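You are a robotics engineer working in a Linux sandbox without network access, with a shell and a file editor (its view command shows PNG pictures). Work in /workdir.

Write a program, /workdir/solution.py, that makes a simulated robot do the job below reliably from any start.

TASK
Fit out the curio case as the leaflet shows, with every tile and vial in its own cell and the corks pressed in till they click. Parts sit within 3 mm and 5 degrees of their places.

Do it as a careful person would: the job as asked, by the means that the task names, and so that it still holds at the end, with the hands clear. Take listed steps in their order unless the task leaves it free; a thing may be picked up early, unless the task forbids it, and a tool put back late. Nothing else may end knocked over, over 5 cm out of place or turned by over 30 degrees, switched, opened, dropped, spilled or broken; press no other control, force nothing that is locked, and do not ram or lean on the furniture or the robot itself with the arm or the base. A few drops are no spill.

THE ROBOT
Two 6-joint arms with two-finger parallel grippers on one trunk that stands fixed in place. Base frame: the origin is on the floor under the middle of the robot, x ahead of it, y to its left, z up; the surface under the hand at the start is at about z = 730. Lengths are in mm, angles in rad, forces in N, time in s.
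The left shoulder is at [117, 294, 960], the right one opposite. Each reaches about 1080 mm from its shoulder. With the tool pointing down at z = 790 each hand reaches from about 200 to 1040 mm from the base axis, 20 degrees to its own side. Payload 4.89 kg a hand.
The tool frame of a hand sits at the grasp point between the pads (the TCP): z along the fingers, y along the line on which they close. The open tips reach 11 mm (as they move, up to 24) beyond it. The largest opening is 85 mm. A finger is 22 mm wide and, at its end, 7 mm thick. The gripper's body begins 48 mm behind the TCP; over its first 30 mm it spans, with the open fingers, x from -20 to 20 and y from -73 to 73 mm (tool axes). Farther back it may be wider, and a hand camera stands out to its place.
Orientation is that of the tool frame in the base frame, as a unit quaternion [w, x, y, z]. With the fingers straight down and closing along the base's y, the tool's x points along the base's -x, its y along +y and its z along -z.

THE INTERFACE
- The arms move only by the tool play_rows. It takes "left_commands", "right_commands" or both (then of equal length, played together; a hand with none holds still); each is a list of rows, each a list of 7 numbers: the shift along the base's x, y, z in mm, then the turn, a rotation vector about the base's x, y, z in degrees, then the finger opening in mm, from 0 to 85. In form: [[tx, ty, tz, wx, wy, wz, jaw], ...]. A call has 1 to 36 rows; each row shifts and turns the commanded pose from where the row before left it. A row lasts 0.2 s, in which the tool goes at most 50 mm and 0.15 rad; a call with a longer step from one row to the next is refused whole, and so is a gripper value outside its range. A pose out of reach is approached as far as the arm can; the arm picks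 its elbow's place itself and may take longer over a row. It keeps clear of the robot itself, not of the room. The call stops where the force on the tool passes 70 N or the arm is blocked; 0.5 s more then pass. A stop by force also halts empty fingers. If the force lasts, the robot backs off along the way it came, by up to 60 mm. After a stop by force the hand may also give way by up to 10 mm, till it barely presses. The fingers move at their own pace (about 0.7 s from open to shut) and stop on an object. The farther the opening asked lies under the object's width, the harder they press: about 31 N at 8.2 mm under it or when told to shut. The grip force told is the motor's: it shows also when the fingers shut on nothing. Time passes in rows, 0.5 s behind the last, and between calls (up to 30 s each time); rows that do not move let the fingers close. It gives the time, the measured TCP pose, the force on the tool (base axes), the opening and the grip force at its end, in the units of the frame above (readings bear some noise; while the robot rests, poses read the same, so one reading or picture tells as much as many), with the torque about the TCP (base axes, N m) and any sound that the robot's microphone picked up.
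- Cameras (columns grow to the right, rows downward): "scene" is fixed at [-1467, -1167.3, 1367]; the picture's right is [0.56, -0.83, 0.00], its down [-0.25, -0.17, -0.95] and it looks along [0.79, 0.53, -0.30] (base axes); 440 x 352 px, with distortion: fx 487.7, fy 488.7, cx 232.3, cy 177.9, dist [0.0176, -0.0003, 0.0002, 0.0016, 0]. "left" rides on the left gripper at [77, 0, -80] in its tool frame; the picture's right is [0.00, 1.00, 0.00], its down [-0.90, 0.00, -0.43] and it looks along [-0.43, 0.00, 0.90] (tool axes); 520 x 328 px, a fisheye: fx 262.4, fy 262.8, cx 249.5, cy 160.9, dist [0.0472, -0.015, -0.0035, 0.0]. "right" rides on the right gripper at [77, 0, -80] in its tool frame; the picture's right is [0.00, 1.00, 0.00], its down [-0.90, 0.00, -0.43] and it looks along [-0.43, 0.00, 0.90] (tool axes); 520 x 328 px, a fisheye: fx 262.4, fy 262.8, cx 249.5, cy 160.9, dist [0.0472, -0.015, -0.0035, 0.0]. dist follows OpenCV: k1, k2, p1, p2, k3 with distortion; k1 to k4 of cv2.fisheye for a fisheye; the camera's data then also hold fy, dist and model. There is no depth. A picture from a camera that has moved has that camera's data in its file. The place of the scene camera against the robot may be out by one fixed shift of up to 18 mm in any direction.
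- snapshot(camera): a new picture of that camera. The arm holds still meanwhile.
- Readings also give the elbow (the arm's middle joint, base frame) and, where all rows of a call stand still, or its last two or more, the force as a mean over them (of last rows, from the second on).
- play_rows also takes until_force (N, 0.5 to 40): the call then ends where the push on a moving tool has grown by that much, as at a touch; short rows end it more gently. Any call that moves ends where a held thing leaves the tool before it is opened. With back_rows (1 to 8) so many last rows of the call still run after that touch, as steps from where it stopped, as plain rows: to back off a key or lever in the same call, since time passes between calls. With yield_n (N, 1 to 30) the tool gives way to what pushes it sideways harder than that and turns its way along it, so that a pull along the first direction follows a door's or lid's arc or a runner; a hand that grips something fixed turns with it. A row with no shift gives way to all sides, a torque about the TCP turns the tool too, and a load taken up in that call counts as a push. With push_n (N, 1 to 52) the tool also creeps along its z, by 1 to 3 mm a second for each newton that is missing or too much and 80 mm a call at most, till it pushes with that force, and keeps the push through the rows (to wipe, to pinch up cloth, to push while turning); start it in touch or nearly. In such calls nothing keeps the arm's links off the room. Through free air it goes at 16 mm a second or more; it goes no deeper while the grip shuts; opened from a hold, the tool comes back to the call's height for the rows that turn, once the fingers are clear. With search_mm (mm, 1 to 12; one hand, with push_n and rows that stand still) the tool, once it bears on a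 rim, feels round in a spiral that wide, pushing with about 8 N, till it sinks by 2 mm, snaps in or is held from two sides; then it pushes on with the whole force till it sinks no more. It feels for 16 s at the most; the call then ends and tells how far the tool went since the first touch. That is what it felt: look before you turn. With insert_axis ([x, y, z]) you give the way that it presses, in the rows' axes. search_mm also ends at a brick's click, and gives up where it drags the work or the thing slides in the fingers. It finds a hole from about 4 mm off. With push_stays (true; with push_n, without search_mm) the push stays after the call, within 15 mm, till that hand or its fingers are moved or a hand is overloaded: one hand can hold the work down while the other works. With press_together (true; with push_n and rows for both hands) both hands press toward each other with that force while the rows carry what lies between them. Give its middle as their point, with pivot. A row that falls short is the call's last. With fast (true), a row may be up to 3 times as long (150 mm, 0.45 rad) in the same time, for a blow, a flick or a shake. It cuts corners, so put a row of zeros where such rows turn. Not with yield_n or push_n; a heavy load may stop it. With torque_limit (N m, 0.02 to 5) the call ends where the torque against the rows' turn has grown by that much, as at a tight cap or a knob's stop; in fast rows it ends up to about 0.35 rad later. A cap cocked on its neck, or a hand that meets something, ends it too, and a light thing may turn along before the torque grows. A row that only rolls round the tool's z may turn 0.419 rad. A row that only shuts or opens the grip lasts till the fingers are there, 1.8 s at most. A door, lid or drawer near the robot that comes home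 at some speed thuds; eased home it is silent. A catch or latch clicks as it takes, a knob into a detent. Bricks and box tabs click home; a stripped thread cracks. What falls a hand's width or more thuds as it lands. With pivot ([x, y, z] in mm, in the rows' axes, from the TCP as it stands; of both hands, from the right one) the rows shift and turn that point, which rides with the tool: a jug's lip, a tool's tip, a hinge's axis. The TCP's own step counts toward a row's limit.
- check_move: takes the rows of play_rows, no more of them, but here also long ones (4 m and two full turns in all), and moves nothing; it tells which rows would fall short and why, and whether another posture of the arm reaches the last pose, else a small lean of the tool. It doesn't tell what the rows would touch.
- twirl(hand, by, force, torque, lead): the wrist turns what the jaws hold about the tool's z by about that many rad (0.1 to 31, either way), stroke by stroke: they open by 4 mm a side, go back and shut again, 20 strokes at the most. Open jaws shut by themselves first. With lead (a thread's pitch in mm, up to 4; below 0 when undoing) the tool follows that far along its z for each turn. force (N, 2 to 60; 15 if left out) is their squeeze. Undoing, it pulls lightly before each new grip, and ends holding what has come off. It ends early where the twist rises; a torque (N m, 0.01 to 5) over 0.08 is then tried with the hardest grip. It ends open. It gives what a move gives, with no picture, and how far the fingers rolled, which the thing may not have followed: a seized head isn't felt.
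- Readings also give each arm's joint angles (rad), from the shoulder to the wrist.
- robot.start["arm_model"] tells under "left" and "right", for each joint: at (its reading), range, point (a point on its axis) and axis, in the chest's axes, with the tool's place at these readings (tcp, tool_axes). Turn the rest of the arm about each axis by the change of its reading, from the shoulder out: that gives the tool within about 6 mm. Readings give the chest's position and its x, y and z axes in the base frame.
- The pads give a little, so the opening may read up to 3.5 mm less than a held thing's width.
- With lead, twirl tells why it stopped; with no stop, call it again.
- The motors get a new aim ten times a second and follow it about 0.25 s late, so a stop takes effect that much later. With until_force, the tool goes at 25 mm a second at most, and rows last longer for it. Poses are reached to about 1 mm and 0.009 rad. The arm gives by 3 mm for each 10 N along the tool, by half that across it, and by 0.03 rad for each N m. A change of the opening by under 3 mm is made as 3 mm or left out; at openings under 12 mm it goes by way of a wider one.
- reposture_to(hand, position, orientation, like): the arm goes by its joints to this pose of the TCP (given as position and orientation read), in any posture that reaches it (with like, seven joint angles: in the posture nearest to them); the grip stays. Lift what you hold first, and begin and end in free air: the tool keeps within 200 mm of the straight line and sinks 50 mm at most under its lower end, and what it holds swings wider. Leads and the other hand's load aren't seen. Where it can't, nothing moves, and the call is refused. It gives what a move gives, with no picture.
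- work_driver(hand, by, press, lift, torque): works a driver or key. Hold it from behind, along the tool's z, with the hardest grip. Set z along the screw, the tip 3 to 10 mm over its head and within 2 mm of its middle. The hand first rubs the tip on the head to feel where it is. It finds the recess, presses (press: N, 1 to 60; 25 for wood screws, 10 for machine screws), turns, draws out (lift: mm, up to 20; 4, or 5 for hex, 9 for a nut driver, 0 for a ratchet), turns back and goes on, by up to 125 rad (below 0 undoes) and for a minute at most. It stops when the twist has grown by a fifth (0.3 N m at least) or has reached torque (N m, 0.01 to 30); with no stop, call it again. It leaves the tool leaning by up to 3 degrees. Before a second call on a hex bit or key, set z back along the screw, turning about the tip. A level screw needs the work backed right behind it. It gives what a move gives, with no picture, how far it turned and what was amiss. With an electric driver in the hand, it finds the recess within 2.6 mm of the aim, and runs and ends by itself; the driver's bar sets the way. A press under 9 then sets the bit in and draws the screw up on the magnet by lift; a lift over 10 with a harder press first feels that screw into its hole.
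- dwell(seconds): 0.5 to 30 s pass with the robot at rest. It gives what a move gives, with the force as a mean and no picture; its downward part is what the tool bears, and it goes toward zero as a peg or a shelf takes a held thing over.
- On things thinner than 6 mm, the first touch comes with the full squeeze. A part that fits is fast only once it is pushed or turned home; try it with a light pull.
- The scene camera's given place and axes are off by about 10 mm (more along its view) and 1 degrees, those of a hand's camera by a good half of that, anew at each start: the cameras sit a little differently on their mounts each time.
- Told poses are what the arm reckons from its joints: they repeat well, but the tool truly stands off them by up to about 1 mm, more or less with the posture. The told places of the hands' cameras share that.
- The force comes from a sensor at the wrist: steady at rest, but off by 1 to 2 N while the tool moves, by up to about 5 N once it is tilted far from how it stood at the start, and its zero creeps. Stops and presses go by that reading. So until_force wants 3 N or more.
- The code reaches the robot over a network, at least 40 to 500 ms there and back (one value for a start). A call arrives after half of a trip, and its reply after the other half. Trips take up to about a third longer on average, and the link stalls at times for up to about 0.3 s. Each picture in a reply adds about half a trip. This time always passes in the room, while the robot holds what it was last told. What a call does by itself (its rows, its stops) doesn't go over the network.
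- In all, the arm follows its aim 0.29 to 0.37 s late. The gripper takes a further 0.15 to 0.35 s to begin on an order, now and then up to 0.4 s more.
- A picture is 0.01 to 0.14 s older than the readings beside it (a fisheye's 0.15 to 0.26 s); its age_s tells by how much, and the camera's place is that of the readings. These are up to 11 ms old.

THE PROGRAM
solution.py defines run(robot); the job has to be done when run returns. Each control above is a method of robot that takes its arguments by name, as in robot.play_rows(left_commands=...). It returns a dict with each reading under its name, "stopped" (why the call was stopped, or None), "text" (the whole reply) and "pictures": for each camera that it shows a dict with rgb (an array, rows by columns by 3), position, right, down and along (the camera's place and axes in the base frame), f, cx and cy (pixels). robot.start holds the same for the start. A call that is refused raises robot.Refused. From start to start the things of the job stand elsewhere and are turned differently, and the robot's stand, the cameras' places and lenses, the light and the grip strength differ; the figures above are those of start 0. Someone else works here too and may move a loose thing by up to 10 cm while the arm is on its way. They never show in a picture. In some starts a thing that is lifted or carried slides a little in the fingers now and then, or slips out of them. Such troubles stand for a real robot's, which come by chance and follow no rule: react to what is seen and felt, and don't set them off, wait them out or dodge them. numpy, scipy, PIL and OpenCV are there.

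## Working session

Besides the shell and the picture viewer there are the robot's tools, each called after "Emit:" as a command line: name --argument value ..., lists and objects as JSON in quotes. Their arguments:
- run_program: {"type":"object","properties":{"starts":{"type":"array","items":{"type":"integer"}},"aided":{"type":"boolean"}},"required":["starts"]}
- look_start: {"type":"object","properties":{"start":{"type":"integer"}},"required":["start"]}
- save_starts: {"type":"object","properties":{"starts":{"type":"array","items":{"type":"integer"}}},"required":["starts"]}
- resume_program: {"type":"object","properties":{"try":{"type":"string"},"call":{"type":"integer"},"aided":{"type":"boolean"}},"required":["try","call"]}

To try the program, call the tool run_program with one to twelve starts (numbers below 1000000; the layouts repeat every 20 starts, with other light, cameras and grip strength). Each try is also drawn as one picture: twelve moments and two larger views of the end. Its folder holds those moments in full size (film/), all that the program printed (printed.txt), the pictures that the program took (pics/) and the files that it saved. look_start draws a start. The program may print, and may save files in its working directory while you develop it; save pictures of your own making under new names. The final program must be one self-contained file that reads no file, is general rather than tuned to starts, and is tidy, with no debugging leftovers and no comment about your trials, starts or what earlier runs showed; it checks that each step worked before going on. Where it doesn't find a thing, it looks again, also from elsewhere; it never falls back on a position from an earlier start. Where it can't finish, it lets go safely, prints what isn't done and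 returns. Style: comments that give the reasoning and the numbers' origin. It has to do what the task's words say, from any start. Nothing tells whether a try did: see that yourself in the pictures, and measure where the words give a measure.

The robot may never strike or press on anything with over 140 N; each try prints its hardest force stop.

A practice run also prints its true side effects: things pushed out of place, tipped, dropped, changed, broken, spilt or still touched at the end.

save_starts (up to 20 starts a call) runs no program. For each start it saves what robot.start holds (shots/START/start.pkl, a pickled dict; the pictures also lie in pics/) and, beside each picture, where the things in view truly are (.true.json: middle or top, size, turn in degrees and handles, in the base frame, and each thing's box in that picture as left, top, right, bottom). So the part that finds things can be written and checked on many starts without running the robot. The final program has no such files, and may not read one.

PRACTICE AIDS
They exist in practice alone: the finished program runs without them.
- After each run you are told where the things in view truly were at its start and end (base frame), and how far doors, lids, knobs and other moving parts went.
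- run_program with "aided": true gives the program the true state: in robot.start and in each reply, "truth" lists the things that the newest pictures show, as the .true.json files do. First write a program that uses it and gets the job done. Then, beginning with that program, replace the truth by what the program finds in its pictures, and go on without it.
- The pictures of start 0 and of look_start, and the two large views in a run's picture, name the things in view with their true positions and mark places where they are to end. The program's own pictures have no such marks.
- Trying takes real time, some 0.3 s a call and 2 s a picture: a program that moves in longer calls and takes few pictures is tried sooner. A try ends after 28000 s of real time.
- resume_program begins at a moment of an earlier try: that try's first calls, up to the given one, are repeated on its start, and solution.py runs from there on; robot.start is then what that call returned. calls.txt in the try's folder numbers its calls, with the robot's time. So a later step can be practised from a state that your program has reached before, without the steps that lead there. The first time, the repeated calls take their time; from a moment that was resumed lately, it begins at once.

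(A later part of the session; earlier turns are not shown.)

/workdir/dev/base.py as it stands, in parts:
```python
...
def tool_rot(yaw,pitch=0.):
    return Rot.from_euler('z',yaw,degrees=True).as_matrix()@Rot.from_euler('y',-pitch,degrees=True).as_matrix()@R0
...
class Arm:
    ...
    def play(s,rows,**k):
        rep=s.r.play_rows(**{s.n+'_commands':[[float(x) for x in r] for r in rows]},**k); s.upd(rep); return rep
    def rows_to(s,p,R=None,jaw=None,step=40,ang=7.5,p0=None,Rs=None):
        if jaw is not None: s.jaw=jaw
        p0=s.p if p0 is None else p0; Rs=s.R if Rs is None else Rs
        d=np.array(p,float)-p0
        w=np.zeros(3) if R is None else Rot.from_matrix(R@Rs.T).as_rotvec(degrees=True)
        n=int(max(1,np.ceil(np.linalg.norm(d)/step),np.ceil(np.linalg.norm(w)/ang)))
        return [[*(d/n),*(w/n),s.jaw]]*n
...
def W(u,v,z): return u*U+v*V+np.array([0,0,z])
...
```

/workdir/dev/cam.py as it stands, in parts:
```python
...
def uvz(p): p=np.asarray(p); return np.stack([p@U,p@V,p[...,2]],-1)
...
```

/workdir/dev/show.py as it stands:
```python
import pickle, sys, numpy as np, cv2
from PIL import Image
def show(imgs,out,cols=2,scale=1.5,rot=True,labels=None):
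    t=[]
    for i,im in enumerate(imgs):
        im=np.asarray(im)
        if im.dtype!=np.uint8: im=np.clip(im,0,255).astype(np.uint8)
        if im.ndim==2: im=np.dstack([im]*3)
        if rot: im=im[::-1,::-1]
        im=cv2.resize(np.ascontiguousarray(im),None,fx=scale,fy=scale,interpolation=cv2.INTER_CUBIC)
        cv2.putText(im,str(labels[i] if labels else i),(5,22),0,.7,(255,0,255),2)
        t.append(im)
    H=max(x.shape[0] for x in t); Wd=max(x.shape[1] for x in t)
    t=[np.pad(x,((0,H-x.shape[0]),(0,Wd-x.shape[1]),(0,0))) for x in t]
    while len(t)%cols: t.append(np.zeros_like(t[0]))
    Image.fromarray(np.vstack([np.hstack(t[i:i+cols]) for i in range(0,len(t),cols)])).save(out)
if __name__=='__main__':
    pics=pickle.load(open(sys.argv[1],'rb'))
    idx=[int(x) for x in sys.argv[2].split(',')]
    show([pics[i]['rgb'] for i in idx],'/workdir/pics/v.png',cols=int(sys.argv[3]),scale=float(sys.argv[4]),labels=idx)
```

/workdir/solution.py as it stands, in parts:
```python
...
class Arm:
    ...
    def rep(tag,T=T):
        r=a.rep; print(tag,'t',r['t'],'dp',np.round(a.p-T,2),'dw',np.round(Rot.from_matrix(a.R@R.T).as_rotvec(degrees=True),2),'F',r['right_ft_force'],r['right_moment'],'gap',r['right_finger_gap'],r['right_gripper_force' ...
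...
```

Emit:
run_program --starts '[5]'

```text
start 5: the program ran to its end; ended at 112 s after 74 calls; force stops 0; side effects: none; picture: runs/007_start5/film.png
truly, at the start (base frame, mm): short divider middle [554.0, -521.0, 751.0], turned -135.0 degrees; short divider middle [580.0, -547.0, 751.0], turned -135.0 degrees; short divider middle [606.0, -573.0, 751.0], turned -135.0 degrees; long divider middle [632.0, -599.0, 751.0], turned -135.0 degrees; long divider middle [659.0, -626.0, 751.0], turned -135.0 degrees; cream reel tile middle [940.0, -56.0, 762.0], turned -128.0 degrees; red die tile middle [948.0, -290.0, 758.0], turned -133.0 degrees; black cog tile middle [884.0, -113.0, 758.0], turned -138.0 degrees; blue knob tile middle [1001.0, -116.0, 762.0], turned -130.0 degrees; yellow marble tile middle [827.0, -169.0, 762.0], turned -135.0 degrees; purple thimble tile middle [944.0, -173.0, 760.0], turned -140.0 degrees; green acorn tile middle [1061.0, -176.0, 764.0], turned -132.0 degrees; orange compass tile middle [888.0, -229.0, 757.0], turned -137.0 degrees; teal bead tile middle [1004.0, -233.0, 761.0], turned -129.0 degrees; red pigment vial middle [523.0, -452.0, 767.0], turned -135.0 degrees; blue pigment vial middle [481.0, -495.0, 767.0], turned -135.0 degrees
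truly, at the end (base frame, mm): short divider middle [554.0, -521.0, 751.0], turned -135.0 degrees; short divider middle [580.0, -547.0, 751.0], turned -135.0 degrees; short divider middle [606.0, -573.0, 751.0], turned -135.0 degrees; long divider middle [632.0, -599.0, 751.0], turned -135.0 degrees; long divider middle [659.0, -626.0, 751.0], turned -135.0 degrees; cream reel tile middle [940.0, -56.0, 762.0], turned -128.0 degrees; red die tile middle [948.0, -290.0, 758.0], turned -133.0 degrees; black cog tile middle [884.0, -113.0, 758.0], turned -138.0 degrees; blue knob tile middle [1001.0, -116.0, 762.0], turned -130.0 degrees; yellow marble tile middle [827.0, -169.0, 762.0], turned -135.0 degrees; purple thimble tile middle [944.0, -173.0, 760.0], turned -140.0 degrees; green acorn tile middle [1061.0, -176.0, 764.0], turned -132.0 degrees; orange compass tile middle [888.0, -229.0, 757.0], turned -137.0 degrees; teal bead tile middle [1004.0, -233.0, 761.0], turned -129.0 degrees; red pigment vial middle [523.0, -452.0, 767.0], turned -135.0 degrees; blue pigment vial middle [481.0, -495.0, 767.0], turned -135.0 degrees
  0.09 -0.5 ] dw [ 0.42  0.18 -0.48] F [0.1, -0.3, -0.5] [0.05, 0.0, -0.02] gap 14.1 0.0 None
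touch 14 t 76.2 dp [-1.50e-01 -2.00e-02  7.69e+02] dw [-0.17 -0.19  0.18] F [-0.3, -0.1, 1.4] [0.03, -0.03, 0.0] gap 14.1 0.4 stopped in row 7 (right hand): the force on the tool changed by as much as was asked; the commanded pose now lies on the row's line, as far along as the tool got
  rest t 77.6 dp [-1.50e-01 -2.00e-02  7.69e+02] dw [-0.27 -0.24  0.03] F [-0.1, -0.1, 0.6] [0.02, -0.01, -0.01] gap 14.1 0.0 None
jaw t 80.6 dp [ 0.46 -0.21 -0.3 ] dw [-0.09  0.21  0.13] F [0.3, -0.1, -0.5] [0.02, 0.05, -0.01] gap 30.1 0.1 None
touch 30 t 84.7 dp [-5.500e-01  4.800e-01  7.683e+02] dw [0.36 0.03 0.03] F [-0.1, -0.6, 0.9] [0.09, -0.03, 0.0] gap 30.1 0.0 stopped in row 7 (right hand): the force on the tool changed by as much as was asked; the commanded pose now lies on the row's line, as far along as the tool got
  rest t 86.1 dp [-5.500e-01  3.800e-01  7.683e+02] dw [0.36 0.03 0.03] F [-0.1, -0.7, 0.4] [0.09, 0.01, -0.01] gap 30.1 0.0 None
jaw t 89.0 dp [-0.24 -0.01 -0.1 ] dw [-0.23 -0.34  0.03] F [0.2, -0.2, -0.5] [0.02, 0.03, -0.02] gap 49.9 0.1 None
touch 50 t 93.5 dp [ 5.000e-02 -2.200e-01  7.658e+02] dw [-0.09  0.21  0.03] F [0.0, -0.6, 1.9] [0.09, 0.03, -0.01] gap 49.9 0.0 stopped in row 9 (right hand): the force on the tool changed by as much as was asked; the commanded pose now lies on the row's line, as far along as the tool got
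  rest t 95.0 dp [ 5.000e-02 -2.200e-01  7.658e+02] dw [-0.09  0.21  0.03] F [0.2, -0.4, 0.8] [0.08, 0.03, -0.01] gap 49.9 0.1 None
jaw t 98.1 dp [ 0.26 -0.01 -0.4 ] dw [0.36 0.03 0.03] F [0.3, -0.3, -0.3] [0.04, 0.04, -0.01] gap 84.8 0.0 None
touch 85 t 106.0 dp [ -6.75   7.38 755.7 ] dw [ 2.000e-02  2.800e-01 -9.003e+01] F [-0.5, -1.0, 1.6] [0.13, -0.05, 0.0] gap 85.1 0.1 stopped in row 14 (right hand): the force on the tool changed by as much as was asked; the commanded pose now lies on the row's line, as far along as the tool got
  rest t 107.4 dp [ -6.75   7.38 755.7 ] dw [ -0.1    0.24 -90.03] F [-0.2, -1.0, 1.2] [0.13, -0.02, 0.0] gap 85.1 0.4 None
{'stopped': None, 'text': 'right hand would fall short: row 1 (row 1: joint 3 at its end (1 is at the shoulder); short by 118.0 mm and 0.0 rad; no clear posture reaches the last pose from here)', 'right hand would fall short': 'row 1 (row 1: joint 3 at its end (1 is at the shoulder); short by 118.0 mm and 0.0 rad; no clear posture reaches the last pose from here)', 'pictures': {}}
```

```bash
cd /workdir; head -c 6500 runs/007_start5/printed.txt | cut -c1-190; python3 dev/show.py runs/007_start5/jaws.pkl 0,1,2,3,4 3 1.1
```

```text
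arr t 4.7 dp [-0.34  0.29  0.3 ] dw [ 0.24 -0.27  0.03] F [-0.1, 0.0, 0.3] [0.0, -0.02, 0.0] gap 85.1 0.0 None
still t 6.0 dp [-0.44  0.29  0.4 ] dw [ 0.39 -0.34  0.03] F [-0.3, -0.2, 0.4] [0.02, -0.04, 0.0] gap 85.1 0.0 None
still t 7.2 dp [-0.44  0.19  0.4 ] dw [ 0.39 -0.34  0.03] F [-0.4, -0.1, 0.4] [0.01, -0.06, -0.01] gap 85.1 0.0 None
still t 8.4 dp [-0.44  0.19  0.4 ] dw [ 0.39 -0.34  0.03] F [-0.5, -0.2, 0.6] [0.03, -0.07, 0.0] gap 85.1 0.0 None
corr t 9.7 dp [-0.24  0.19 -0.5 ] dw [-0.17 -0.19  0.03] F [-0.1, -0.2, 0.7] [0.02, -0.02, 0.0] gap 85.1 0.1 None
corr t 10.9 dp [ 0.66 -0.71  0.3 ] dw [-0.09  0.21  0.03] F [-0.2, 0.0, 0.0] [0.01, -0.02, 0.0] gap 85.1 0.1 None
corr t 12.1 dp [-0.14  0.49  0.3 ] dw [-0.09  0.21  0.03] F [0.0, -0.4, 0.0] [0.06, 0.0, 0.0] gap 85.1 0.1 None
+.2x t 13.4 dp [-0.14  0.29  0.1 ] dw [-0.09  0.21  0.03] F [0.0, -0.2, 0.0] [0.04, -0.01, 0.0] gap 85.1 0.1 None
+.2x t 14.7 dp [-0.14  0.29  0.1 ] dw [-0.09  0.21  0.03] F [-0.1, -0.3, 0.1] [0.05, -0.02, 0.0] gap 85.1 0.1 None
+.2x t 15.9 dp [-0.14  0.29  0.1 ] dw [-0.09  0.21  0.03] F [0.1, -0.3, 0.2] [0.04, 0.0, 0.0] gap 85.1 0.0 None
+.2x t 17.1 dp [ 0.76 -0.31  0.2 ] dw [-0.09  0.21  0.03] F [0.1, -0.3, -0.1] [0.05, 0.02, 0.0] gap 85.1 0.1 None
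+.2x t 18.4 dp [ 0.76 -0.31  0.3 ] dw [-0.09  0.21  0.03] F [0.0, -0.5, 0.1] [0.07, -0.02, 0.0] gap 85.1 0.0 None
-.2x t 19.6 dp [ 0.76 -0.31  0.3 ] dw [-0.09  0.21  0.03] F [-0.1, -0.5, 0.2] [0.08, -0.03, -0.01] gap 85.1 0.0 None
-.2x t 20.9 dp [ 0.76 -0.31  0.3 ] dw [-0.09  0.21  0.03] F [-0.3, -0.6, 0.0] [0.08, -0.04, 0.0] gap 85.1 0.1 None
-.2x t 22.2 dp [-0.24  0.09  0.2 ] dw [-0.09  0.21  0.03] F [0.0, -0.7, 0.0] [0.1, 0.0, -0.01] gap 85.1 0.1 None
-.2x t 23.4 dp [-0.24  0.09  0.1 ] dw [-0.09  0.21  0.03] F [0.0, -0.5, -0.1] [0.07, 0.0, -0.01] gap 85.1 0.0 None
-.2x t 24.7 dp [-0.24  0.09  0.1 ] dw [-0.09  0.21  0.03] F [-0.1, -0.5, 0.2] [0.08, -0.01, -0.01] gap 85.1 0.1 None
+.5y t 25.9 dp [-0.24  0.09  0.1 ] dw [-0.09  0.21  0.03] F [0.0, -0.5, 0.0] [0.08, 0.0, -0.01] gap 85.1 0.1 None
+.5y t 27.2 dp [0.16 1.29 0.2 ] dw [-0.09  0.21  0.03] F [-0.1, -0.4, 0.2] [0.08, -0.02, -0.01] gap 85.1 0.0 None
+.5y t 28.4 dp [0.26 1.19 0.2 ] dw [-0.09  0.21  0.03] F [-0.1, -0.4, 0.2] [0.06, -0.01, -0.02] gap 85.1 0.1 None
+.5y t 29.6 dp [-0.64  2.29  0.1 ] dw [-0.09  0.21  0.03] F [0.2, -0.6, -0.1] [0.09, 0.02, -0.01] gap 85.1 0.0 None
-.5y t 30.9 dp [-0.64  2.19  0.  ] dw [-0.09  0.21  0.03] F [0.2, -0.7, -0.1] [0.09, 0.01, -0.01] gap 85.1 0.0 None
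-.5y t 32.1 dp [-0.04  1.19  0.1 ] dw [-0.09  0.21  0.03] F [-0.1, -0.4, 0.0] [0.07, -0.02, -0.01] gap 85.1 0.1 None
-.5y t 33.4 dp [-0.04  1.19  0.1 ] dw [-0.09  0.21  0.03] F [-0.2, -0.4, -0.2] [0.05, -0.03, -0.01] gap 85.1 0.1 None
-.5y t 34.6 dp [-0.04 -0.01 -0.1 ] dw [-0.09  0.21  0.03] F [-0.2, -0.2, 0.1] [0.03, -0.02, -0.01] gap 85.1 0.1 None
+.2wz t 35.9 dp [-0.14 -0.01 -0.1 ] dw [-0.09  0.21  0.03] F [-0.2, -0.4, -0.1] [0.07, -0.03, -0.01] gap 85.1 0.0 None
+.2wz t 37.1 dp [-0.14 -0.01 -0.1 ] dw [-0.09  0.21  0.03] F [0.0, -0.2, -0.2] [0.04, -0.01, 0.0] gap 85.1 0.0 None
+.2wz t 38.4 dp [-0.04  0.09 -0.1 ] dw [-0.09  0.21  0.54] F [-0.1, -0.3, -0.1] [0.05, -0.01, -0.01] gap 85.1 0.1 None
+.2wz t 39.6 dp [-0.04  0.09 -0.1 ] dw [-0.09  0.21  0.54] F [-0.1, -0.2, -0.1] [0.03, -0.02, 0.0] gap 85.1 0.0 None
-.2wz t 40.9 dp [-0.04  0.09 -0.1 ] dw [-0.09  0.21  0.54] F [0.1, -0.4, -0.3] [0.05, 0.01, -0.01] gap 85.1 0.0 None
-.2wz t 42.1 dp [-0.04  0.09 -0.1 ] dw [-0.09  0.21  0.54] F [-0.1, -0.2, -0.1] [0.04, -0.01, -0.01] gap 85.1 0.0 None
-.2wz t 43.4 dp [-0.04 -0.01 -0.1 ] dw [-0.09  0.21  0.03] F [-0.2, -0.3, -0.1] [0.05, -0.03, -0.01] gap 85.1 0.0 None
-.2wz t 44.6 dp [-0.04 -0.01 -0.1 ] dw [-0.09  0.21  0.03] F [-0.2, -0.4, 0.0] [0.05, -0.04, -0.01] gap 85.1 0.0 None
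jaw t 48.0 dp [-0.04  0.09 -0.1 ] dw [-0.09  0.21  0.03] F [-0.2, -0.3, 0.1] [0.04, -0.02, -0.01] gap 0.0 16.8 None
touch 0 t 52.2 dp [-3.500e-01 -1.200e-01  7.687e+02] dw [-0.17 -0.19  0.03] F [0.2, -0.2, 1.2] [0.04, 0.05, 0.01] gap 0.0 17.1 stopped in row 7 (right hand): the force on the tool changed by
  rest t 53.6 dp [-3.500e-01 -1.200e-01  7.687e+02] dw [-0.17 -0.19  0.03] F [0.0, -0.2, 0.6] [0.03, 0.01, 0.0] gap 0.0 17.1 None
t: 53.6
left_position: [448.4, 438.6, 1026.6]
left_orientation: [0.0, 0.0, 1.0, 0.0]
left_ft_force: [0.0, 0.0, 0.3]
left_mean force: [0.03, 0.04, 0.21]
left_moment: [-0.01, 0.01, 0.01]
left_finger_gap: 85.1
left_gripper_force: 0.1
left_joint angles: [-0.4, -0.271, 0.0, 2.101, 1.831, 1.571, -0.4]
left_elbow: [-42.1, 369.0, 1369.9]
right_position: [770.4, -346.6, 768.7]
right_orientation: [0.001, -0.383, 0.924, -0.002]
right_ft_force: [0.0, -0.2, 0.6]
right_mean force: [0.11, -0.3, 0.64]
right_moment: [0.03, 0.01, 0.0]
right_finger_gap: 0.0
right_gripper_force: 17.1
right_joint angles: [-0.086, 0.782, 0.0, 1.484, 2.271, 1.574, -0.871]
right_elbow: [358.9, -438.0, 1261.3]
right joints allow a turn about the tool's z of: [3.84, -2.094]
chest position: [-0.1, 0.1, 960.2]
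chest axes: [[1.0, 0.0, 0.0], [0.0, 1.0, 0.0], [0.0, 0.0, 1.0]]
  -1 t 55.4 dp [-3.500e-01 -1.200e-01  7.687e+02] dw [-0.17 -0.19  0.03] F [-0.4, -0.3, 3.3] [0.03, 0.01, 0.0] gap 0.0 17.0 None
  -1 t 57.1 dp [-3.500e-01 -1.200e-01  7.687e+02] dw [-0.17 -0.19  0.03] F [-0.8, -0.2, 5.0] [0.04, 0.05, 0.0] gap 0.0 17.2 None
  -1 t 58.8 dp [-3.500e-01 -1.200e-01  7.687e+02] dw [-0.17 -0.19  0.03] F [-1.7, -0.3, 7.2] [0.05, 0.05, -0.01] gap 0.0 18.4 None
  +1 t 60.4 dp [-3.500e-01 -1.200e-01  7.687e+02] dw [-0.17 -0.19  0.03] F [-1.0, -0.3, 5.2] [0.05, 0.04, 0.0] gap 0.0 16.8 None
  +1 t 62.0 dp [-3.500e-01 -1.200e-01  7.687e+02] dw [-0.17 -0.19  0.03] F [-0.3, -0.3, 3.1] [0.05, 0.02, 0.0] gap 0.0 17.6 None
  +1 t 63.7 dp [-3.500e-01 -1.200e-01  7.687e+02] dw [-0.17 -0.19  0.03] F [0.0, -0.3, 0.6] [0.06, 0.0, 0.0] gap 0.0 17.4 None
  +1 t 65.3 dp [-6.500e-01  8.000e-02  7.696e+02] dw [-0.12 -0.3   0.03] F [0.0, -0.3, 0.2] [0.04, -0.01, -0.01] gap 0.0 17.5 None
  +1 t 67.0 dp [-2.500e-01  1.800e-01  7.709e+02] dw [-0.12 -0.3   0.03] F [0.2, -0.4, 0.2] [0.06, 0.03, 0.0] gap 0.0 16.6 None
  +1 t 68.6 dp [-3.500e-01 -1.200e-01  7.719e+02] dw [-0.12 -0.3   0.03] F [0.0, -0.3, 0.1] [0.04, 0.0, -0.02] gap 0.0 17.6 None
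jaw t 71.9 dp [-0.04  0.09 -0.5 ] dw [ 0.42  0.18 -0.48] F [0.1, -0.3, -0.5] [0.05, 0.0, -0.02] gap 14.1 0.0 None
touch 14 t 76.2 dp [-1.50e-01 -2.0
```

View /workdir/pics/v.png

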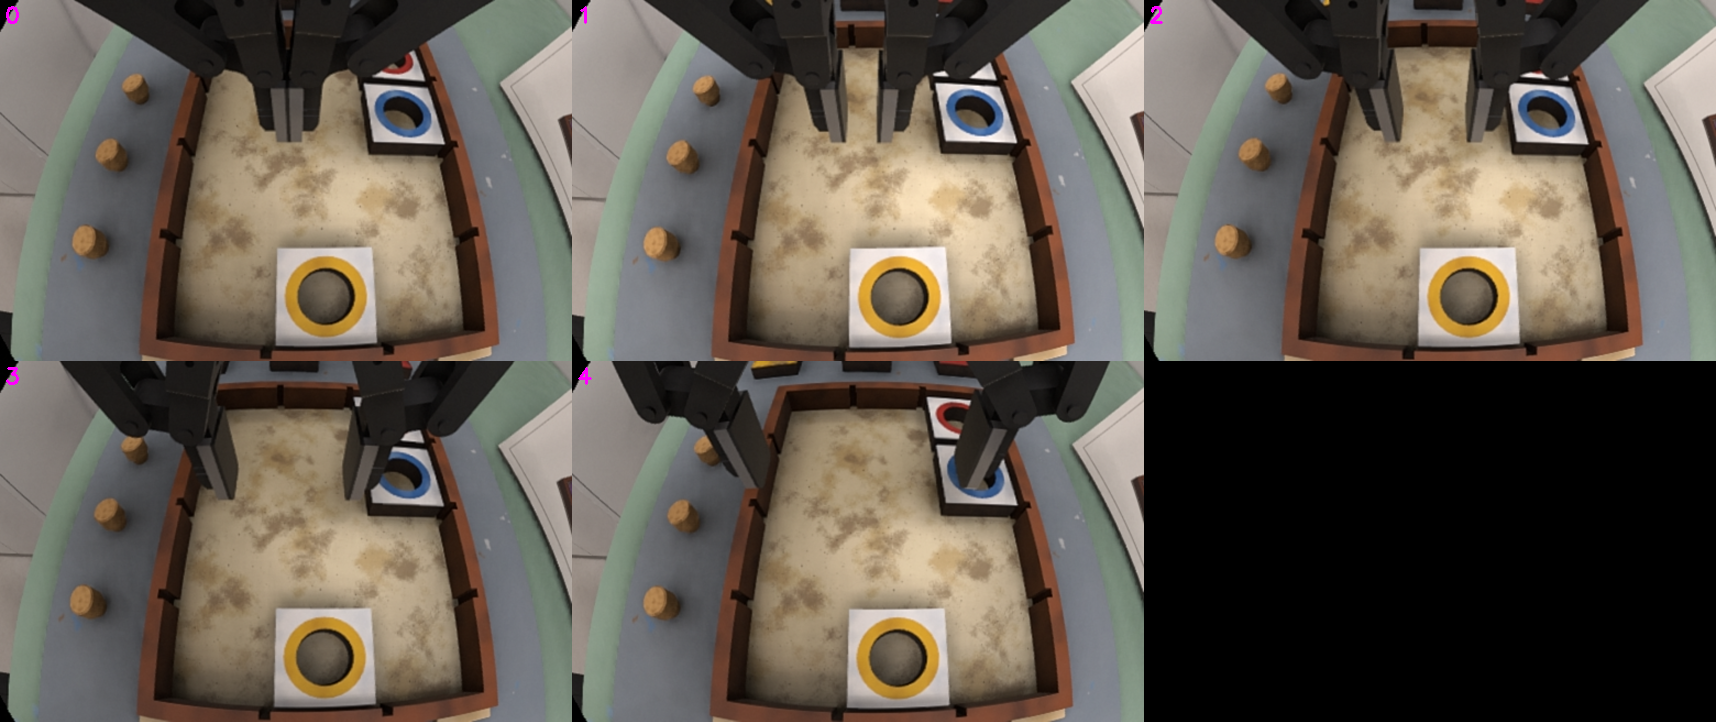

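```bash
cd /workdir; cat dev/base.py > solution.py; cat >> solution.py <<'E'
def run(robot):
    a=Arm(robot,'right')
    log=[]
    C=dict(p=a.p.copy(),R=a.R.copy())
    def go(p,R,tag):
        rows=a.rows_to(p,R,85,p0=C['p'],Rs=C['R']); a.play(rows); C['p']=np.array(p,float); C['R']=R
        log.append((tag,C['p'].copy(),R.copy(),a.p.copy(),a.R.copy(),a.rep['right_joint angles']))
    T=W(285,790,830)
    for yaw in (45,20):
        R=tool_rot(yaw,0)
        go(T,R,'arr')
        for name,d in (('x',[1,0,0]),('y',[0,1,0]),('z',[0,0,1])):
            for s in list(np.arange(0,3.1,.2))+list(np.arange(2.8,-.1,-.4)): go(T+s*np.array(d),R,name)
        for name,d in (('wx',[1,0,0]),('wz',[0,0,1])):
            for s in list(np.arange(0,1.55,.1))+list(np.arange(1.4,-.1,-.2)): go(T,Rot.from_rotvec(s*np.array(d),degrees=True).as_matrix()@R,name)
    rng=np.random.default_rng(0)
    R=tool_rot(45,0)
    for i in range(16):
        go(T+rng.normal(size=3)*8,Rot.from_rotvec(rng.normal(size=3)*2,degrees=True).as_matrix()@R,'away')
        go(T,R,'back')
    pickle.dump(log,open('q.pkl','wb'))
E
```

```text
(no output)
```

Emit:
run_program --starts '[5]'

```text
start 5: the program ran to its end; ended at 350 s after 274 calls; force stops 0; side effects: none; picture: runs/008_start5/film.png
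truly, at the start (base frame, mm): short divider middle [554.0, -521.0, 751.0], turned -135.0 degrees; short divider middle [580.0, -547.0, 751.0], turned -135.0 degrees; short divider middle [606.0, -573.0, 751.0], turned -135.0 degrees; long divider middle [632.0, -599.0, 751.0], turned -135.0 degrees; long divider middle [659.0, -626.0, 751.0], turned -135.0 degrees; cream reel tile middle [940.0, -56.0, 762.0], turned -128.0 degrees; red die tile middle [948.0, -290.0, 758.0], turned -133.0 degrees; black cog tile middle [884.0, -113.0, 758.0], turned -138.0 degrees; blue knob tile middle [1001.0, -116.0, 762.0], turned -130.0 degrees; yellow marble tile middle [827.0, -169.0, 762.0], turned -135.0 degrees; purple thimble tile middle [944.0, -173.0, 760.0], turned -140.0 degrees; green acorn tile middle [1061.0, -176.0, 764.0], turned -132.0 degrees; orange compass tile middle [888.0, -229.0, 757.0], turned -137.0 degrees; teal bead tile middle [1004.0, -233.0, 761.0], turned -129.0 degrees; red pigment vial middle [523.0, -452.0, 767.0], turned -135.0 degrees; blue pigment vial middle [481.0, -495.0, 767.0], turned -135.0 degrees
truly, at the end (base frame, mm): short divider middle [554.0, -521.0, 751.0], turned -135.0 degrees; short divider middle [580.0, -547.0, 751.0], turned -135.0 degrees; short divider middle [606.0, -573.0, 751.0], turned -135.0 degrees; long divider middle [632.0, -599.0, 751.0], turned -135.0 degrees; long divider middle [659.0, -626.0, 751.0], turned -135.0 degrees; cream reel tile middle [940.0, -56.0, 762.0], turned -128.0 degrees; red die tile middle [948.0, -290.0, 758.0], turned -133.0 degrees; black cog tile middle [884.0, -113.0, 758.0], turned -138.0 degrees; blue knob tile middle [1001.0, -116.0, 762.0], turned -130.0 degrees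; yellow marble tile middle [827.0, -169.0, 762.0], turned -135.0 degrees; purple thimble tile middle [944.0, -173.0, 760.0], turned -140.0 degrees; green acorn tile middle [1061.0, -176.0, 764.0], turned -132.0 degrees; orange compass tile middle [888.0, -229.0, 757.0], turned -137.0 degrees; teal bead tile middle [1004.0, -233.0, 761.0], turned -129.0 degrees; red pigment vial middle [523.0, -452.0, 767.0], turned -135.0 degrees; blue pigment vial middle [481.0, -495.0, 767.0], turned -135.0 degrees
```

```bash
cd /workdir/dev; python3 - <<'E'
from cam import *
L=pickle.load(open('../runs/008_start5/q.pkl','rb'))
T=W(285,790,830); np.set_printoptions(suppress=True,linewidth=200)
last=None
Rn=L[0][2]
for tag,cp,cR,p,R,q in L:
    if tag=='arr': Rn=cR; last=None
    if tag=='away': continue
    if tag=='back': Rn=cR
    w=Rot.from_matrix(R@Rn.T).as_rotvec(degrees=True); cw=Rot.from_matrix(cR@Rn.T).as_rotvec(degrees=True)
    key=np.r_[p,w*2]
    if last is None or np.abs(key-last).max()>.25 or tag=='back':
        print(tag,'cmd',np.round(cp-T,1),np.round(cw,1),'got',np.round(p-T,2),'uv',np.round(uvz(p-T)[:2],2),'w',np.round(w,2),'wuv',np.round(uvz(w)[:2],2))
        last=key
E
```

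```text
arr cmd [0. 0. 0.] [0. 0. 0.] got [-0.54 -0.21 -0.4 ] uv [-0.53 -0.23] w [ 0.04 -0.11 -0.23] wuv [-0.04  0.11]
x cmd [0. 0. 0.] [0. 0. 0.] got [-0.34 -0.21 -0.7 ] uv [-0.39 -0.09] w [ 0.11  0.04 -0.23] wuv [0.11 0.04]
x cmd [0.8 0.  0. ] [0. 0. 0.] got [ 0.56 -0.21 -0.8 ] uv [0.25 0.55] w [ 0.11  0.04 -0.23] wuv [0.11 0.04]
x cmd [1.8 0.  0. ] [0. 0. 0.] got [ 1.76 -0.51 -0.7 ] uv [0.88 1.61] w [ 0.11  0.04 -0.23] wuv [0.11 0.04]
x cmd [2.8 0.  0. ] [0. 0. 0.] got [ 2.26 -0.61 -0.6 ] uv [1.17 2.03] w [ 0.11  0.04 -0.23] wuv [0.11 0.04]
x cmd [2. 0. 0.] [0. 0. 0.] got [ 1.36 -0.21 -0.4 ] uv [0.81 1.11] w [ 0.11  0.04 -0.23] wuv [0.11 0.04]
x cmd [0.8 0.  0. ] [0. 0. 0.] got [ 0.16 -0.11 -0.4 ] uv [0.03 0.19] w [ 0.11  0.04 -0.23] wuv [0.11 0.04]
x cmd [0. 0. 0.] [0. 0. 0.] got [-0.64 -0.11 -0.5 ] uv [-0.53 -0.37] w [ 0.11  0.04 -0.23] wuv [0.11 0.04]
y cmd [0.  1.2 0. ] [0. 0. 0.] got [-0.44  0.99 -0.4 ] uv [ 0.39 -1.01] w [ 0.11  0.04 -0.23] wuv [0.11 0.04]
y cmd [0.  1.8 0. ] [0. 0. 0.] got [-0.34  1.69 -0.5 ] uv [ 0.95 -1.43] w [ 0.11  0.04 -0.23] wuv [0.11 0.04]
y cmd [0. 2. 0.] [0. 0. 0.] got [-0.34  1.39 -0.4 ] uv [ 0.74 -1.22] w [ 0.11  0.04 -0.23] wuv [0.11 0.04]
y cmd [0.  2.6 0. ] [0. 0. 0.] got [ 0.06  2.39 -0.5 ] uv [ 1.73 -1.65] w [ 0.11  0.04 -0.23] wuv [0.11 0.04]
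y cmd [0. 2. 0.] [0. 0. 0.] got [-0.34  1.19 -0.4 ] uv [ 0.6  -1.08] w [ 0.11  0.04 -0.23] wuv [0.11 0.04]
y cmd [0.  1.2 0. ] [0. 0. 0.] got [-0.44  0.39 -0.3 ] uv [-0.04 -0.59] w [ 0.11  0.04 -0.23] wuv [0.11 0.04]
y cmd [0.  0.8 0. ] [0. 0. 0.] got [-0.34  0.69 -0.4 ] uv [ 0.25 -0.73] w [ 0.11  0.04 -0.23] wuv [0.11 0.04]
y cmd [0.  0.4 0. ] [0. 0. 0.] got [-0.64 -0.41 -0.5 ] uv [-0.74 -0.16] w [ 0.11  0.04 -0.23] wuv [0.11 0.04]
z cmd [0.  0.  0.6] [0. 0. 0.] got [-0.84 -0.21  0.6 ] uv [-0.74 -0.44] w [ 0.11  0.04 -0.23] wuv [0.11 0.04]
z cmd [0.  0.  1.8] [0. 0. 0.] got [-0.74 -0.21  1.7 ] uv [-0.67 -0.37] w [ 0.11  0.04 -0.23] wuv [0.11 0.04]
z cmd [0.  0.  2.8] [0. 0. 0.] got [-0.94 -0.11  2.9 ] uv [-0.74 -0.59] w [ 0.11  0.04 -0.23] wuv [0.11 0.04]
z cmd [0. 0. 2.] [0. 0. 0.] got [-0.64 -0.31  1.7 ] uv [-0.67 -0.23] w [ 0.11  0.04 -0.23] wuv [0.11 0.04]
z cmd [0.  0.  1.2] [0. 0. 0.] got [-0.94 -0.11  0.8 ] uv [-0.74 -0.59] w [ 0.11  0.04 -0.23] wuv [0.11 0.04]
z cmd [0. 0. 0.] [0. 0. 0.] got [-0.84 -0.41 -0.4 ] uv [-0.88 -0.3 ] w [ 0.11  0.04 -0.23] wuv [0.11 0.04]
wx cmd [0. 0. 0.] [ 0.4  0.  -0. ] got [-0.84 -0.61 -0.4 ] uv [-1.03 -0.16] w [ 0.51 -0.04 -0.18] wuv [0.34 0.39]
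wx cmd [0. 0. 0.] [ 0.9 -0.   0. ] got [-0.94 -0.71 -0.4 ] uv [-1.17 -0.16] w [ 1.02 -0.07 -0.23] wuv [0.67 0.77]
wx cmd [0. 0. 0.] [ 1.4  0.  -0. ] got [-0.94 -0.81 -0.4 ] uv [-1.24 -0.09] w [ 1.45  0.1  -0.23] wuv [1.09 0.95]
wx cmd [0. 0. 0.] [0.8 0.  0. ] got [-0.94 -0.61 -0.2 ] uv [-1.1  -0.23] w [ 0.89  0.25 -0.18] wuv [0.8  0.46]
wx cmd [0. 0. 0.] [ 0.4 -0.  -0. ] got [-0.94 -0.51 -0.2 ] uv [-1.03 -0.3 ] w [ 0.34 -0.23 -0.23] wuv [0.08 0.41]
wz cmd [0. 0. 0.] [0.  0.  0.2] got [-0.14 -0.61  0.  ] uv [-0.53  0.33] w [-0.21 -0.09  0.28] wuv [-0.21 -0.09]
wz cmd [0. 0. 0.] [0.  0.  0.3] got [-0.24 -0.61  0.1 ] uv [-0.6   0.26] w [ 0.04 -0.11  0.13] wuv [-0.04  0.11]
wz cmd [0. 0. 0.] [0.  0.  0.6] got [-0.34 -0.61  0.1 ] uv [-0.67  0.19] w [ 0.04 -0.11  0.65] wuv [-0.04  0.11]
wz cmd [0. 0. 0.] [0.  0.  1.1] got [-0.34 -0.61  0.  ] uv [-0.67  0.19] w [ 0.04 -0.11  1.16] wuv [-0.04  0.11]
wz cmd [0. 0. 0.] [0.  0.  0.8] got [-0.34 -0.61  0.1 ] uv [-0.67  0.19] w [ 0.04 -0.11  0.65] wuv [-0.04  0.11]
wz cmd [0. 0. 0.] [0.  0.  0.4] got [-0.34 -0.61  0.1 ] uv [-0.67  0.19] w [ 0.04 -0.11  0.18] wuv [-0.04  0.11]
wz cmd [0. 0. 0.] [0.  0.  0.2] got [-0.34 -0.61  0.1 ] uv [-0.67  0.19] w [-0.06 -0.15  0.03] wuv [-0.15  0.06]
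arr cmd [0. 0. 0.] [0. 0. 0.] got [-0.44 -0.61  0.1 ] uv [-0.74  0.12] w [-0.11 -0.02  0.15] wuv [-0.09 -0.07]
x cmd [0.8 0.  0. ] [0. 0. 0.] got [ 0.76 -0.61  0.2 ] uv [0.11 0.97] w [-0.11 -0.02  0.15] wuv [-0.09 -0.07]
x cmd [1. 0. 0.] [0. 0. 0.] got [ 0.76 -0.61  0.1 ] uv [0.11 0.97] w [ 0.02 -0.11  0.15] wuv [-0.07  0.09]
x cmd [1.2 0.  0. ] [0. 0. 0.] got [ 0.76 -0.61  0.1 ] uv [0.11 0.97] w [-0.11 -0.02  0.15] wuv [-0.09 -0.07]
x cmd [1.8 0.  0. ] [0. 0. 0.] got [ 1.66 -0.91  0.  ] uv [0.53 1.82] w [-0.11 -0.02  0.15] wuv [-0.09 -0.07]
x cmd [2. 0. 0.] [0. 0. 0.] got [ 1.66 -0.81  0.1 ] uv [0.6  1.75] w [ 0.02 -0.11  0.15] wuv [-0.07  0.09]
x cmd [2.2 0.  0. ] [0. 0. 0.] got [ 1.66 -0.81  0.  ] uv [0.6  1.75] w [-0.11 -0.02  0.15] wuv [-0.09 -0.07]
x cmd [2.6 0.  0. ] [0. 0. 0.] got [ 2.46 -0.71  0.1 ] uv [1.24 2.24] w [ 0.02 -0.11  0.15] wuv [-0.07  0.09]
x cmd [2.8 0.  0. ] [0. 0. 0.] got [ 2.96 -0.31 -0.1 ] uv [1.87 2.31] w [-0.11 -0.02  0.15] wuv [-0.09 -0.07]
x cmd [3. 0. 0.] [0. 0. 0.] got [ 2.96 -0.31  0.  ] uv [1.87 2.31] w [ 0.02 -0.11  0.15] wuv [-0.07  0.09]
x cmd [2.4 0.  0. ] [0. 0. 0.] got [ 2.06 -0.01  0.1 ] uv [1.45 1.46] w [ 0.02 -0.11  0.15] wuv [-0.07  0.09]
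x cmd [2. 0. 0.] [0. 0. 0.] got [ 2.16 -0.11 -0.1 ] uv [1.45 1.61] w [-0.11 -0.02  0.15] wuv [-0.09 -0.07]
x cmd [1.6 0.  0. ] [0. 0. 0.] got [ 1.06 -0.71  0.  ] uv [0.25 1.25] w [ 0.02 -0.11  0.15] wuv [-0.07  0.09]
x cmd [1.2 0.  0. ] [0. 0. 0.] got [ 1.16 -0.51 -0.2 ] uv [0.46 1.18] w [-0.11 -0.02  0.15] wuv [-0.09 -0.07]
x cmd [0.8 0.  0. ] [0. 0. 0.] got [ 0.36 -0.41 -0.2 ] uv [-0.04  0.55] w [ 0.02 -0.11  0.15] wuv [-0.07  0.09]
x cmd [0.4 0.  0. ] [0. 0. 0.] got [ 0.36 -0.41 -0.4 ] uv [-0.04  0.55] w [-0.11 -0.02  0.15] wuv [-0.09 -0.07]
x cmd [0. 0. 0.] [0. 0. 0.] got [-0.64 -0.21 -0.3 ] uv [-0.6 -0.3] w [ 0.02 -0.11  0.15] wuv [-0.07  0.09]
y cmd [0. 0. 0.] [0. 0. 0.] got [-0.64 -0.21 -0.3 ] uv [-0.6 -0.3] w [-0.11 -0.02  0.15] wuv [-0.09 -0.07]
y cmd [0. 1. 0.] [0. 0. 0.] got [-0.34  0.69 -0.2 ] uv [ 0.25 -0.73] w [-0.11 -0.02  0.17] wuv [-0.09 -0.07]
y cmd [0. 2. 0.] [0. 0. 0.] got [-0.14  1.79 -0.2 ] uv [ 1.17 -1.36] w [-0.11 -0.02  0.15] wuv [-0.09 -0.07]
y cmd [0. 3. 0.] [0. 0. 0.] got [ 0.16  2.79 -0.1 ] uv [ 2.09 -1.86] w [-0.11 -0.02  0.15] wuv [-0.09 -0.07]
y cmd [0.  2.4 0. ] [0. 0. 0.] got [-0.34  1.59 -0.2 ] uv [ 0.88 -1.36] w [ 0.02 -0.11  0.15] wuv [-0.07  0.09]
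y cmd [0. 2. 0.] [0. 0. 0.] got [-0.34  1.59 -0.2 ] uv [ 0.88 -1.36] w [-0.11 -0.02  0.15] wuv [-0.09 -0.07]
y cmd [0.  1.6 0. ] [0. 0. 0.] got [-0.64  0.49 -0.2 ] uv [-0.11 -0.8 ] w [ 0.02 -0.11  0.15] wuv [-0.07  0.09]
y cmd [0.  1.2 0. ] [0. 0. 0.] got [-0.64  0.59 -0.1 ] uv [-0.04 -0.87] w [-0.11 -0.02  0.15] wuv [-0.09 -0.07]
y cmd [0.  0.4 0. ] [0. 0. 0.] got [-0.54 -0.21 -0.3 ] uv [-0.53 -0.23] w [ 0.02 -0.11  0.15] wuv [-0.07  0.09]
y cmd [0. 0. 0.] [0. 0. 0.] got [-0.54 -0.11 -0.3 ] uv [-0.46 -0.3 ] w [-0.11 -0.02  0.15] wuv [-0.09 -0.07]
z cmd [0.  0.  0.2] [0. 0. 0.] got [-0.54 -0.11 -0.2 ] uv [-0.46 -0.3 ] w [ 0.02 -0.11  0.15] wuv [-0.07  0.09]
z cmd [0.  0.  0.4] [0. 0. 0.] got [-0.64 -0.11 -0.2 ] uv [-0.53 -0.37] w [-0.11 -0.02  0.15] wuv [-0.09 -0.07]
z cmd [0. 0. 1.] [0. 0. 0.] got [-0.74 -0.31  0.9 ] uv [-0.74 -0.3 ] w [-0.11 -0.02  0.15] wuv [-0.09 -0.07]
z cmd [0. 0. 2.] [0. 0. 0.] got [-0.64 -0.11  2.1 ] uv [-0.53 -0.37] w [-0.11 -0.02  0.15] wuv [-0.09 -0.07]
z cmd [0. 0. 3.] [0. 0. 0.] got [-0.54 -0.21  2.9 ] uv [-0.53 -0.23] w [-0.11 -0.02  0.15] wuv [-0.09 -0.07]
z cmd [0.  0.  2.4] [0. 0. 0.] got [-0.74 -0.41  1.8 ] uv [-0.81 -0.23] w [-0.11 -0.02  0.15] wuv [-0.09 -0.07]
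z cmd [0.  0.  1.2] [0. 0. 0.] got [-0.74 -0.31  0.8 ] uv [-0.74 -0.3 ] w [-0.11 -0.02  0.15] wuv [-0.09 -0.07]
z cmd [0.  0.  0.4] [0. 0. 0.] got [-0.64 -0.11 -0.2 ] uv [-0.53 -0.37] w [ 0.02 -0.11  0.15] wuv [-0.07  0.09]
z cmd [0. 0. 0.] [0. 0. 0.] got [-0.64 -0.11 -0.2 ] uv [-0.53 -0.37] w [-0.11 -0.02  0.15] wuv [-0.09 -0.07]
wx cmd [0. 0. 0.] [ 0.3 -0.   0. ] got [-0.64 -0.21 -0.2 ] uv [-0.6 -0.3] w [ 0.38 -0.17  0.04] wuv [0.15 0.38]
wx cmd [0. 0. 0.] [ 0.8  0.  -0. ] got [-0.64 -0.41 -0.2 ] uv [-0.74 -0.16] w [1.02 0.18 0.04] wuv [0.84 0.59]
wx cmd [0. 0. 0.] [1.3 0.  0. ] got [-0.64 -0.31 -0.2 ] uv [-0.67 -0.23] w [1.49 0.15 0.15] wuv [1.15 0.95]
wx cmd [0. 0. 0.] [1. 0. 0.] got [-0.64 -0.31 -0.1 ] uv [-0.67 -0.23] w [1.02 0.18 0.15] wuv [0.84 0.59]
wx cmd [0. 0. 0.] [0.4 0.  0. ] got [-0.74 -0.11 -0.1 ] uv [-0.6  -0.44] w [ 0.38 -0.17  0.04] wuv [0.15 0.38]
wx cmd [0. 0. 0.] [0. 0. 0.] got [-0.74 -0.11 -0.1 ] uv [-0.6  -0.44] w [-0.11 -0.02  0.04] wuv [-0.09 -0.07]
wz cmd [0. 0. 0.] [0.  0.  0.6] got [-0.74 -0.11 -0.1 ] uv [-0.6  -0.44] w [-0.09 -0.13  0.62] wuv [-0.16  0.03]
wz cmd [0. 0. 0.] [0.  0.  1.1] got [-0.74 -0.11 -0.1 ] uv [-0.6  -0.44] w [-0.09 -0.13  1.09] wuv [-0.16  0.03]
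wz cmd [0. 0. 0.] [0.  0.  0.8] got [-0.74 -0.11 -0.1 ] uv [-0.6  -0.44] w [-0.11 -0.02  0.62] wuv [-0.09 -0.07]
wz cmd [0. 0. 0.] [0.  0.  0.4] got [-0.04 -0.61  0.1 ] uv [-0.46  0.4 ] w [-0.11 -0.02  0.17] wuv [-0.09 -0.07]
back cmd [0. 0. 0.] [0. 0. 0.] got [ 0.36 -0.61  0.1 ] uv [-0.18  0.69] w [0.11 0.04 0.18] wuv [0.11 0.04]
back cmd [0. 0. 0.] [0. 0. 0.] got [-0.34 -0.41 -0.7 ] uv [-0.53  0.05] w [-0.11 -0.04  0.03] wuv [-0.11 -0.04]
back cmd [0. 0. 0.] [0. 0. 0.] got [-0.34 -1.11 -0.5 ] uv [-1.03  0.55] w [-0.21 -0.09  0.03] wuv [-0.21 -0.09]
back cmd [0. 0. 0.] [0. 0. 0.] got [-0.04 -0.61  0.5 ] uv [-0.46  0.4 ] w [ 0.11  0.04 -0.08] wuv [0.11 0.04]
back cmd [0. 0. 0.] [0. 0. 0.] got [-0.44 -0.91 -0.6 ] uv [-0.96  0.33] w [ 0.11  0.04 -0.08] wuv [0.11 0.04]
back cmd [0. 0. 0.] [0. 0. 0.] got [-0.34 -0.81 -0.3 ] uv [-0.81  0.33] w [ 0.17  0.19 -0.08] wuv [ 0.26 -0.02]
back cmd [0. 0. 0.] [0. 0. 0.] got [-0.44 -0.61 -0.1 ] uv [-0.74  0.12] w [ 0.09 -0.21  0.03] wuv [-0.09  0.21]
back cmd [0. 0. 0.] [0. 0. 0.] got [-0.54 -0.71 -0.3 ] uv [-0.88  0.12] w [-0.15  0.06  0.03] wuv [-0.06 -0.15]
back cmd [0. 0. 0.] [0. 0. 0.] got [-0.64 -0.71 -0.3 ] uv [-0.96  0.05] w [-0.11 -0.04  0.13] wuv [-0.11 -0.04]
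back cmd [0. 0. 0.] [0. 0. 0.] got [-0.24 -0.61 -0.2 ] uv [-0.6   0.26] w [ 0.26 -0.02 -0.08] wuv [0.17 0.19]
back cmd [0. 0. 0.] [0. 0. 0.] got [ 0.06 -0.41  0.1 ] uv [-0.25  0.33] w [-0.21 -0.09  0.03] wuv [-0.21 -0.09]
back cmd [0. 0. 0.] [0. 0. 0.] got [ 0.46 -0.41  0.  ] uv [0.03 0.62] w [-0.12 -0.3  -0.23] wuv [-0.3   0.12]
back cmd [0. 0. 0.] [0. 0. 0.] got [-0.24 -0.71 -0.3 ] uv [-0.67  0.33] w [-0.04  0.11 -0.23] wuv [ 0.04 -0.11]
back cmd [0. 0. 0.] [0. 0. 0.] got [-0.14 -0.31 -0.4 ] uv [-0.32  0.12] w [ 0.11  0.04 -0.08] wuv [0.11 0.04]
back cmd [0. 0. 0.] [0. 0. 0.] got [-0.54 -0.31 -0.4 ] uv [-0.6  -0.16] w [ 0.13 -0.32  0.03] wuv [-0.13  0.32]
back cmd [0. 0. 0.] [0. 0. 0.] got [-0.44 -0.51  0.1 ] uv [-0.67  0.05] w [ 0.02  0.26 -0.08] wuv [ 0.19 -0.17]
```

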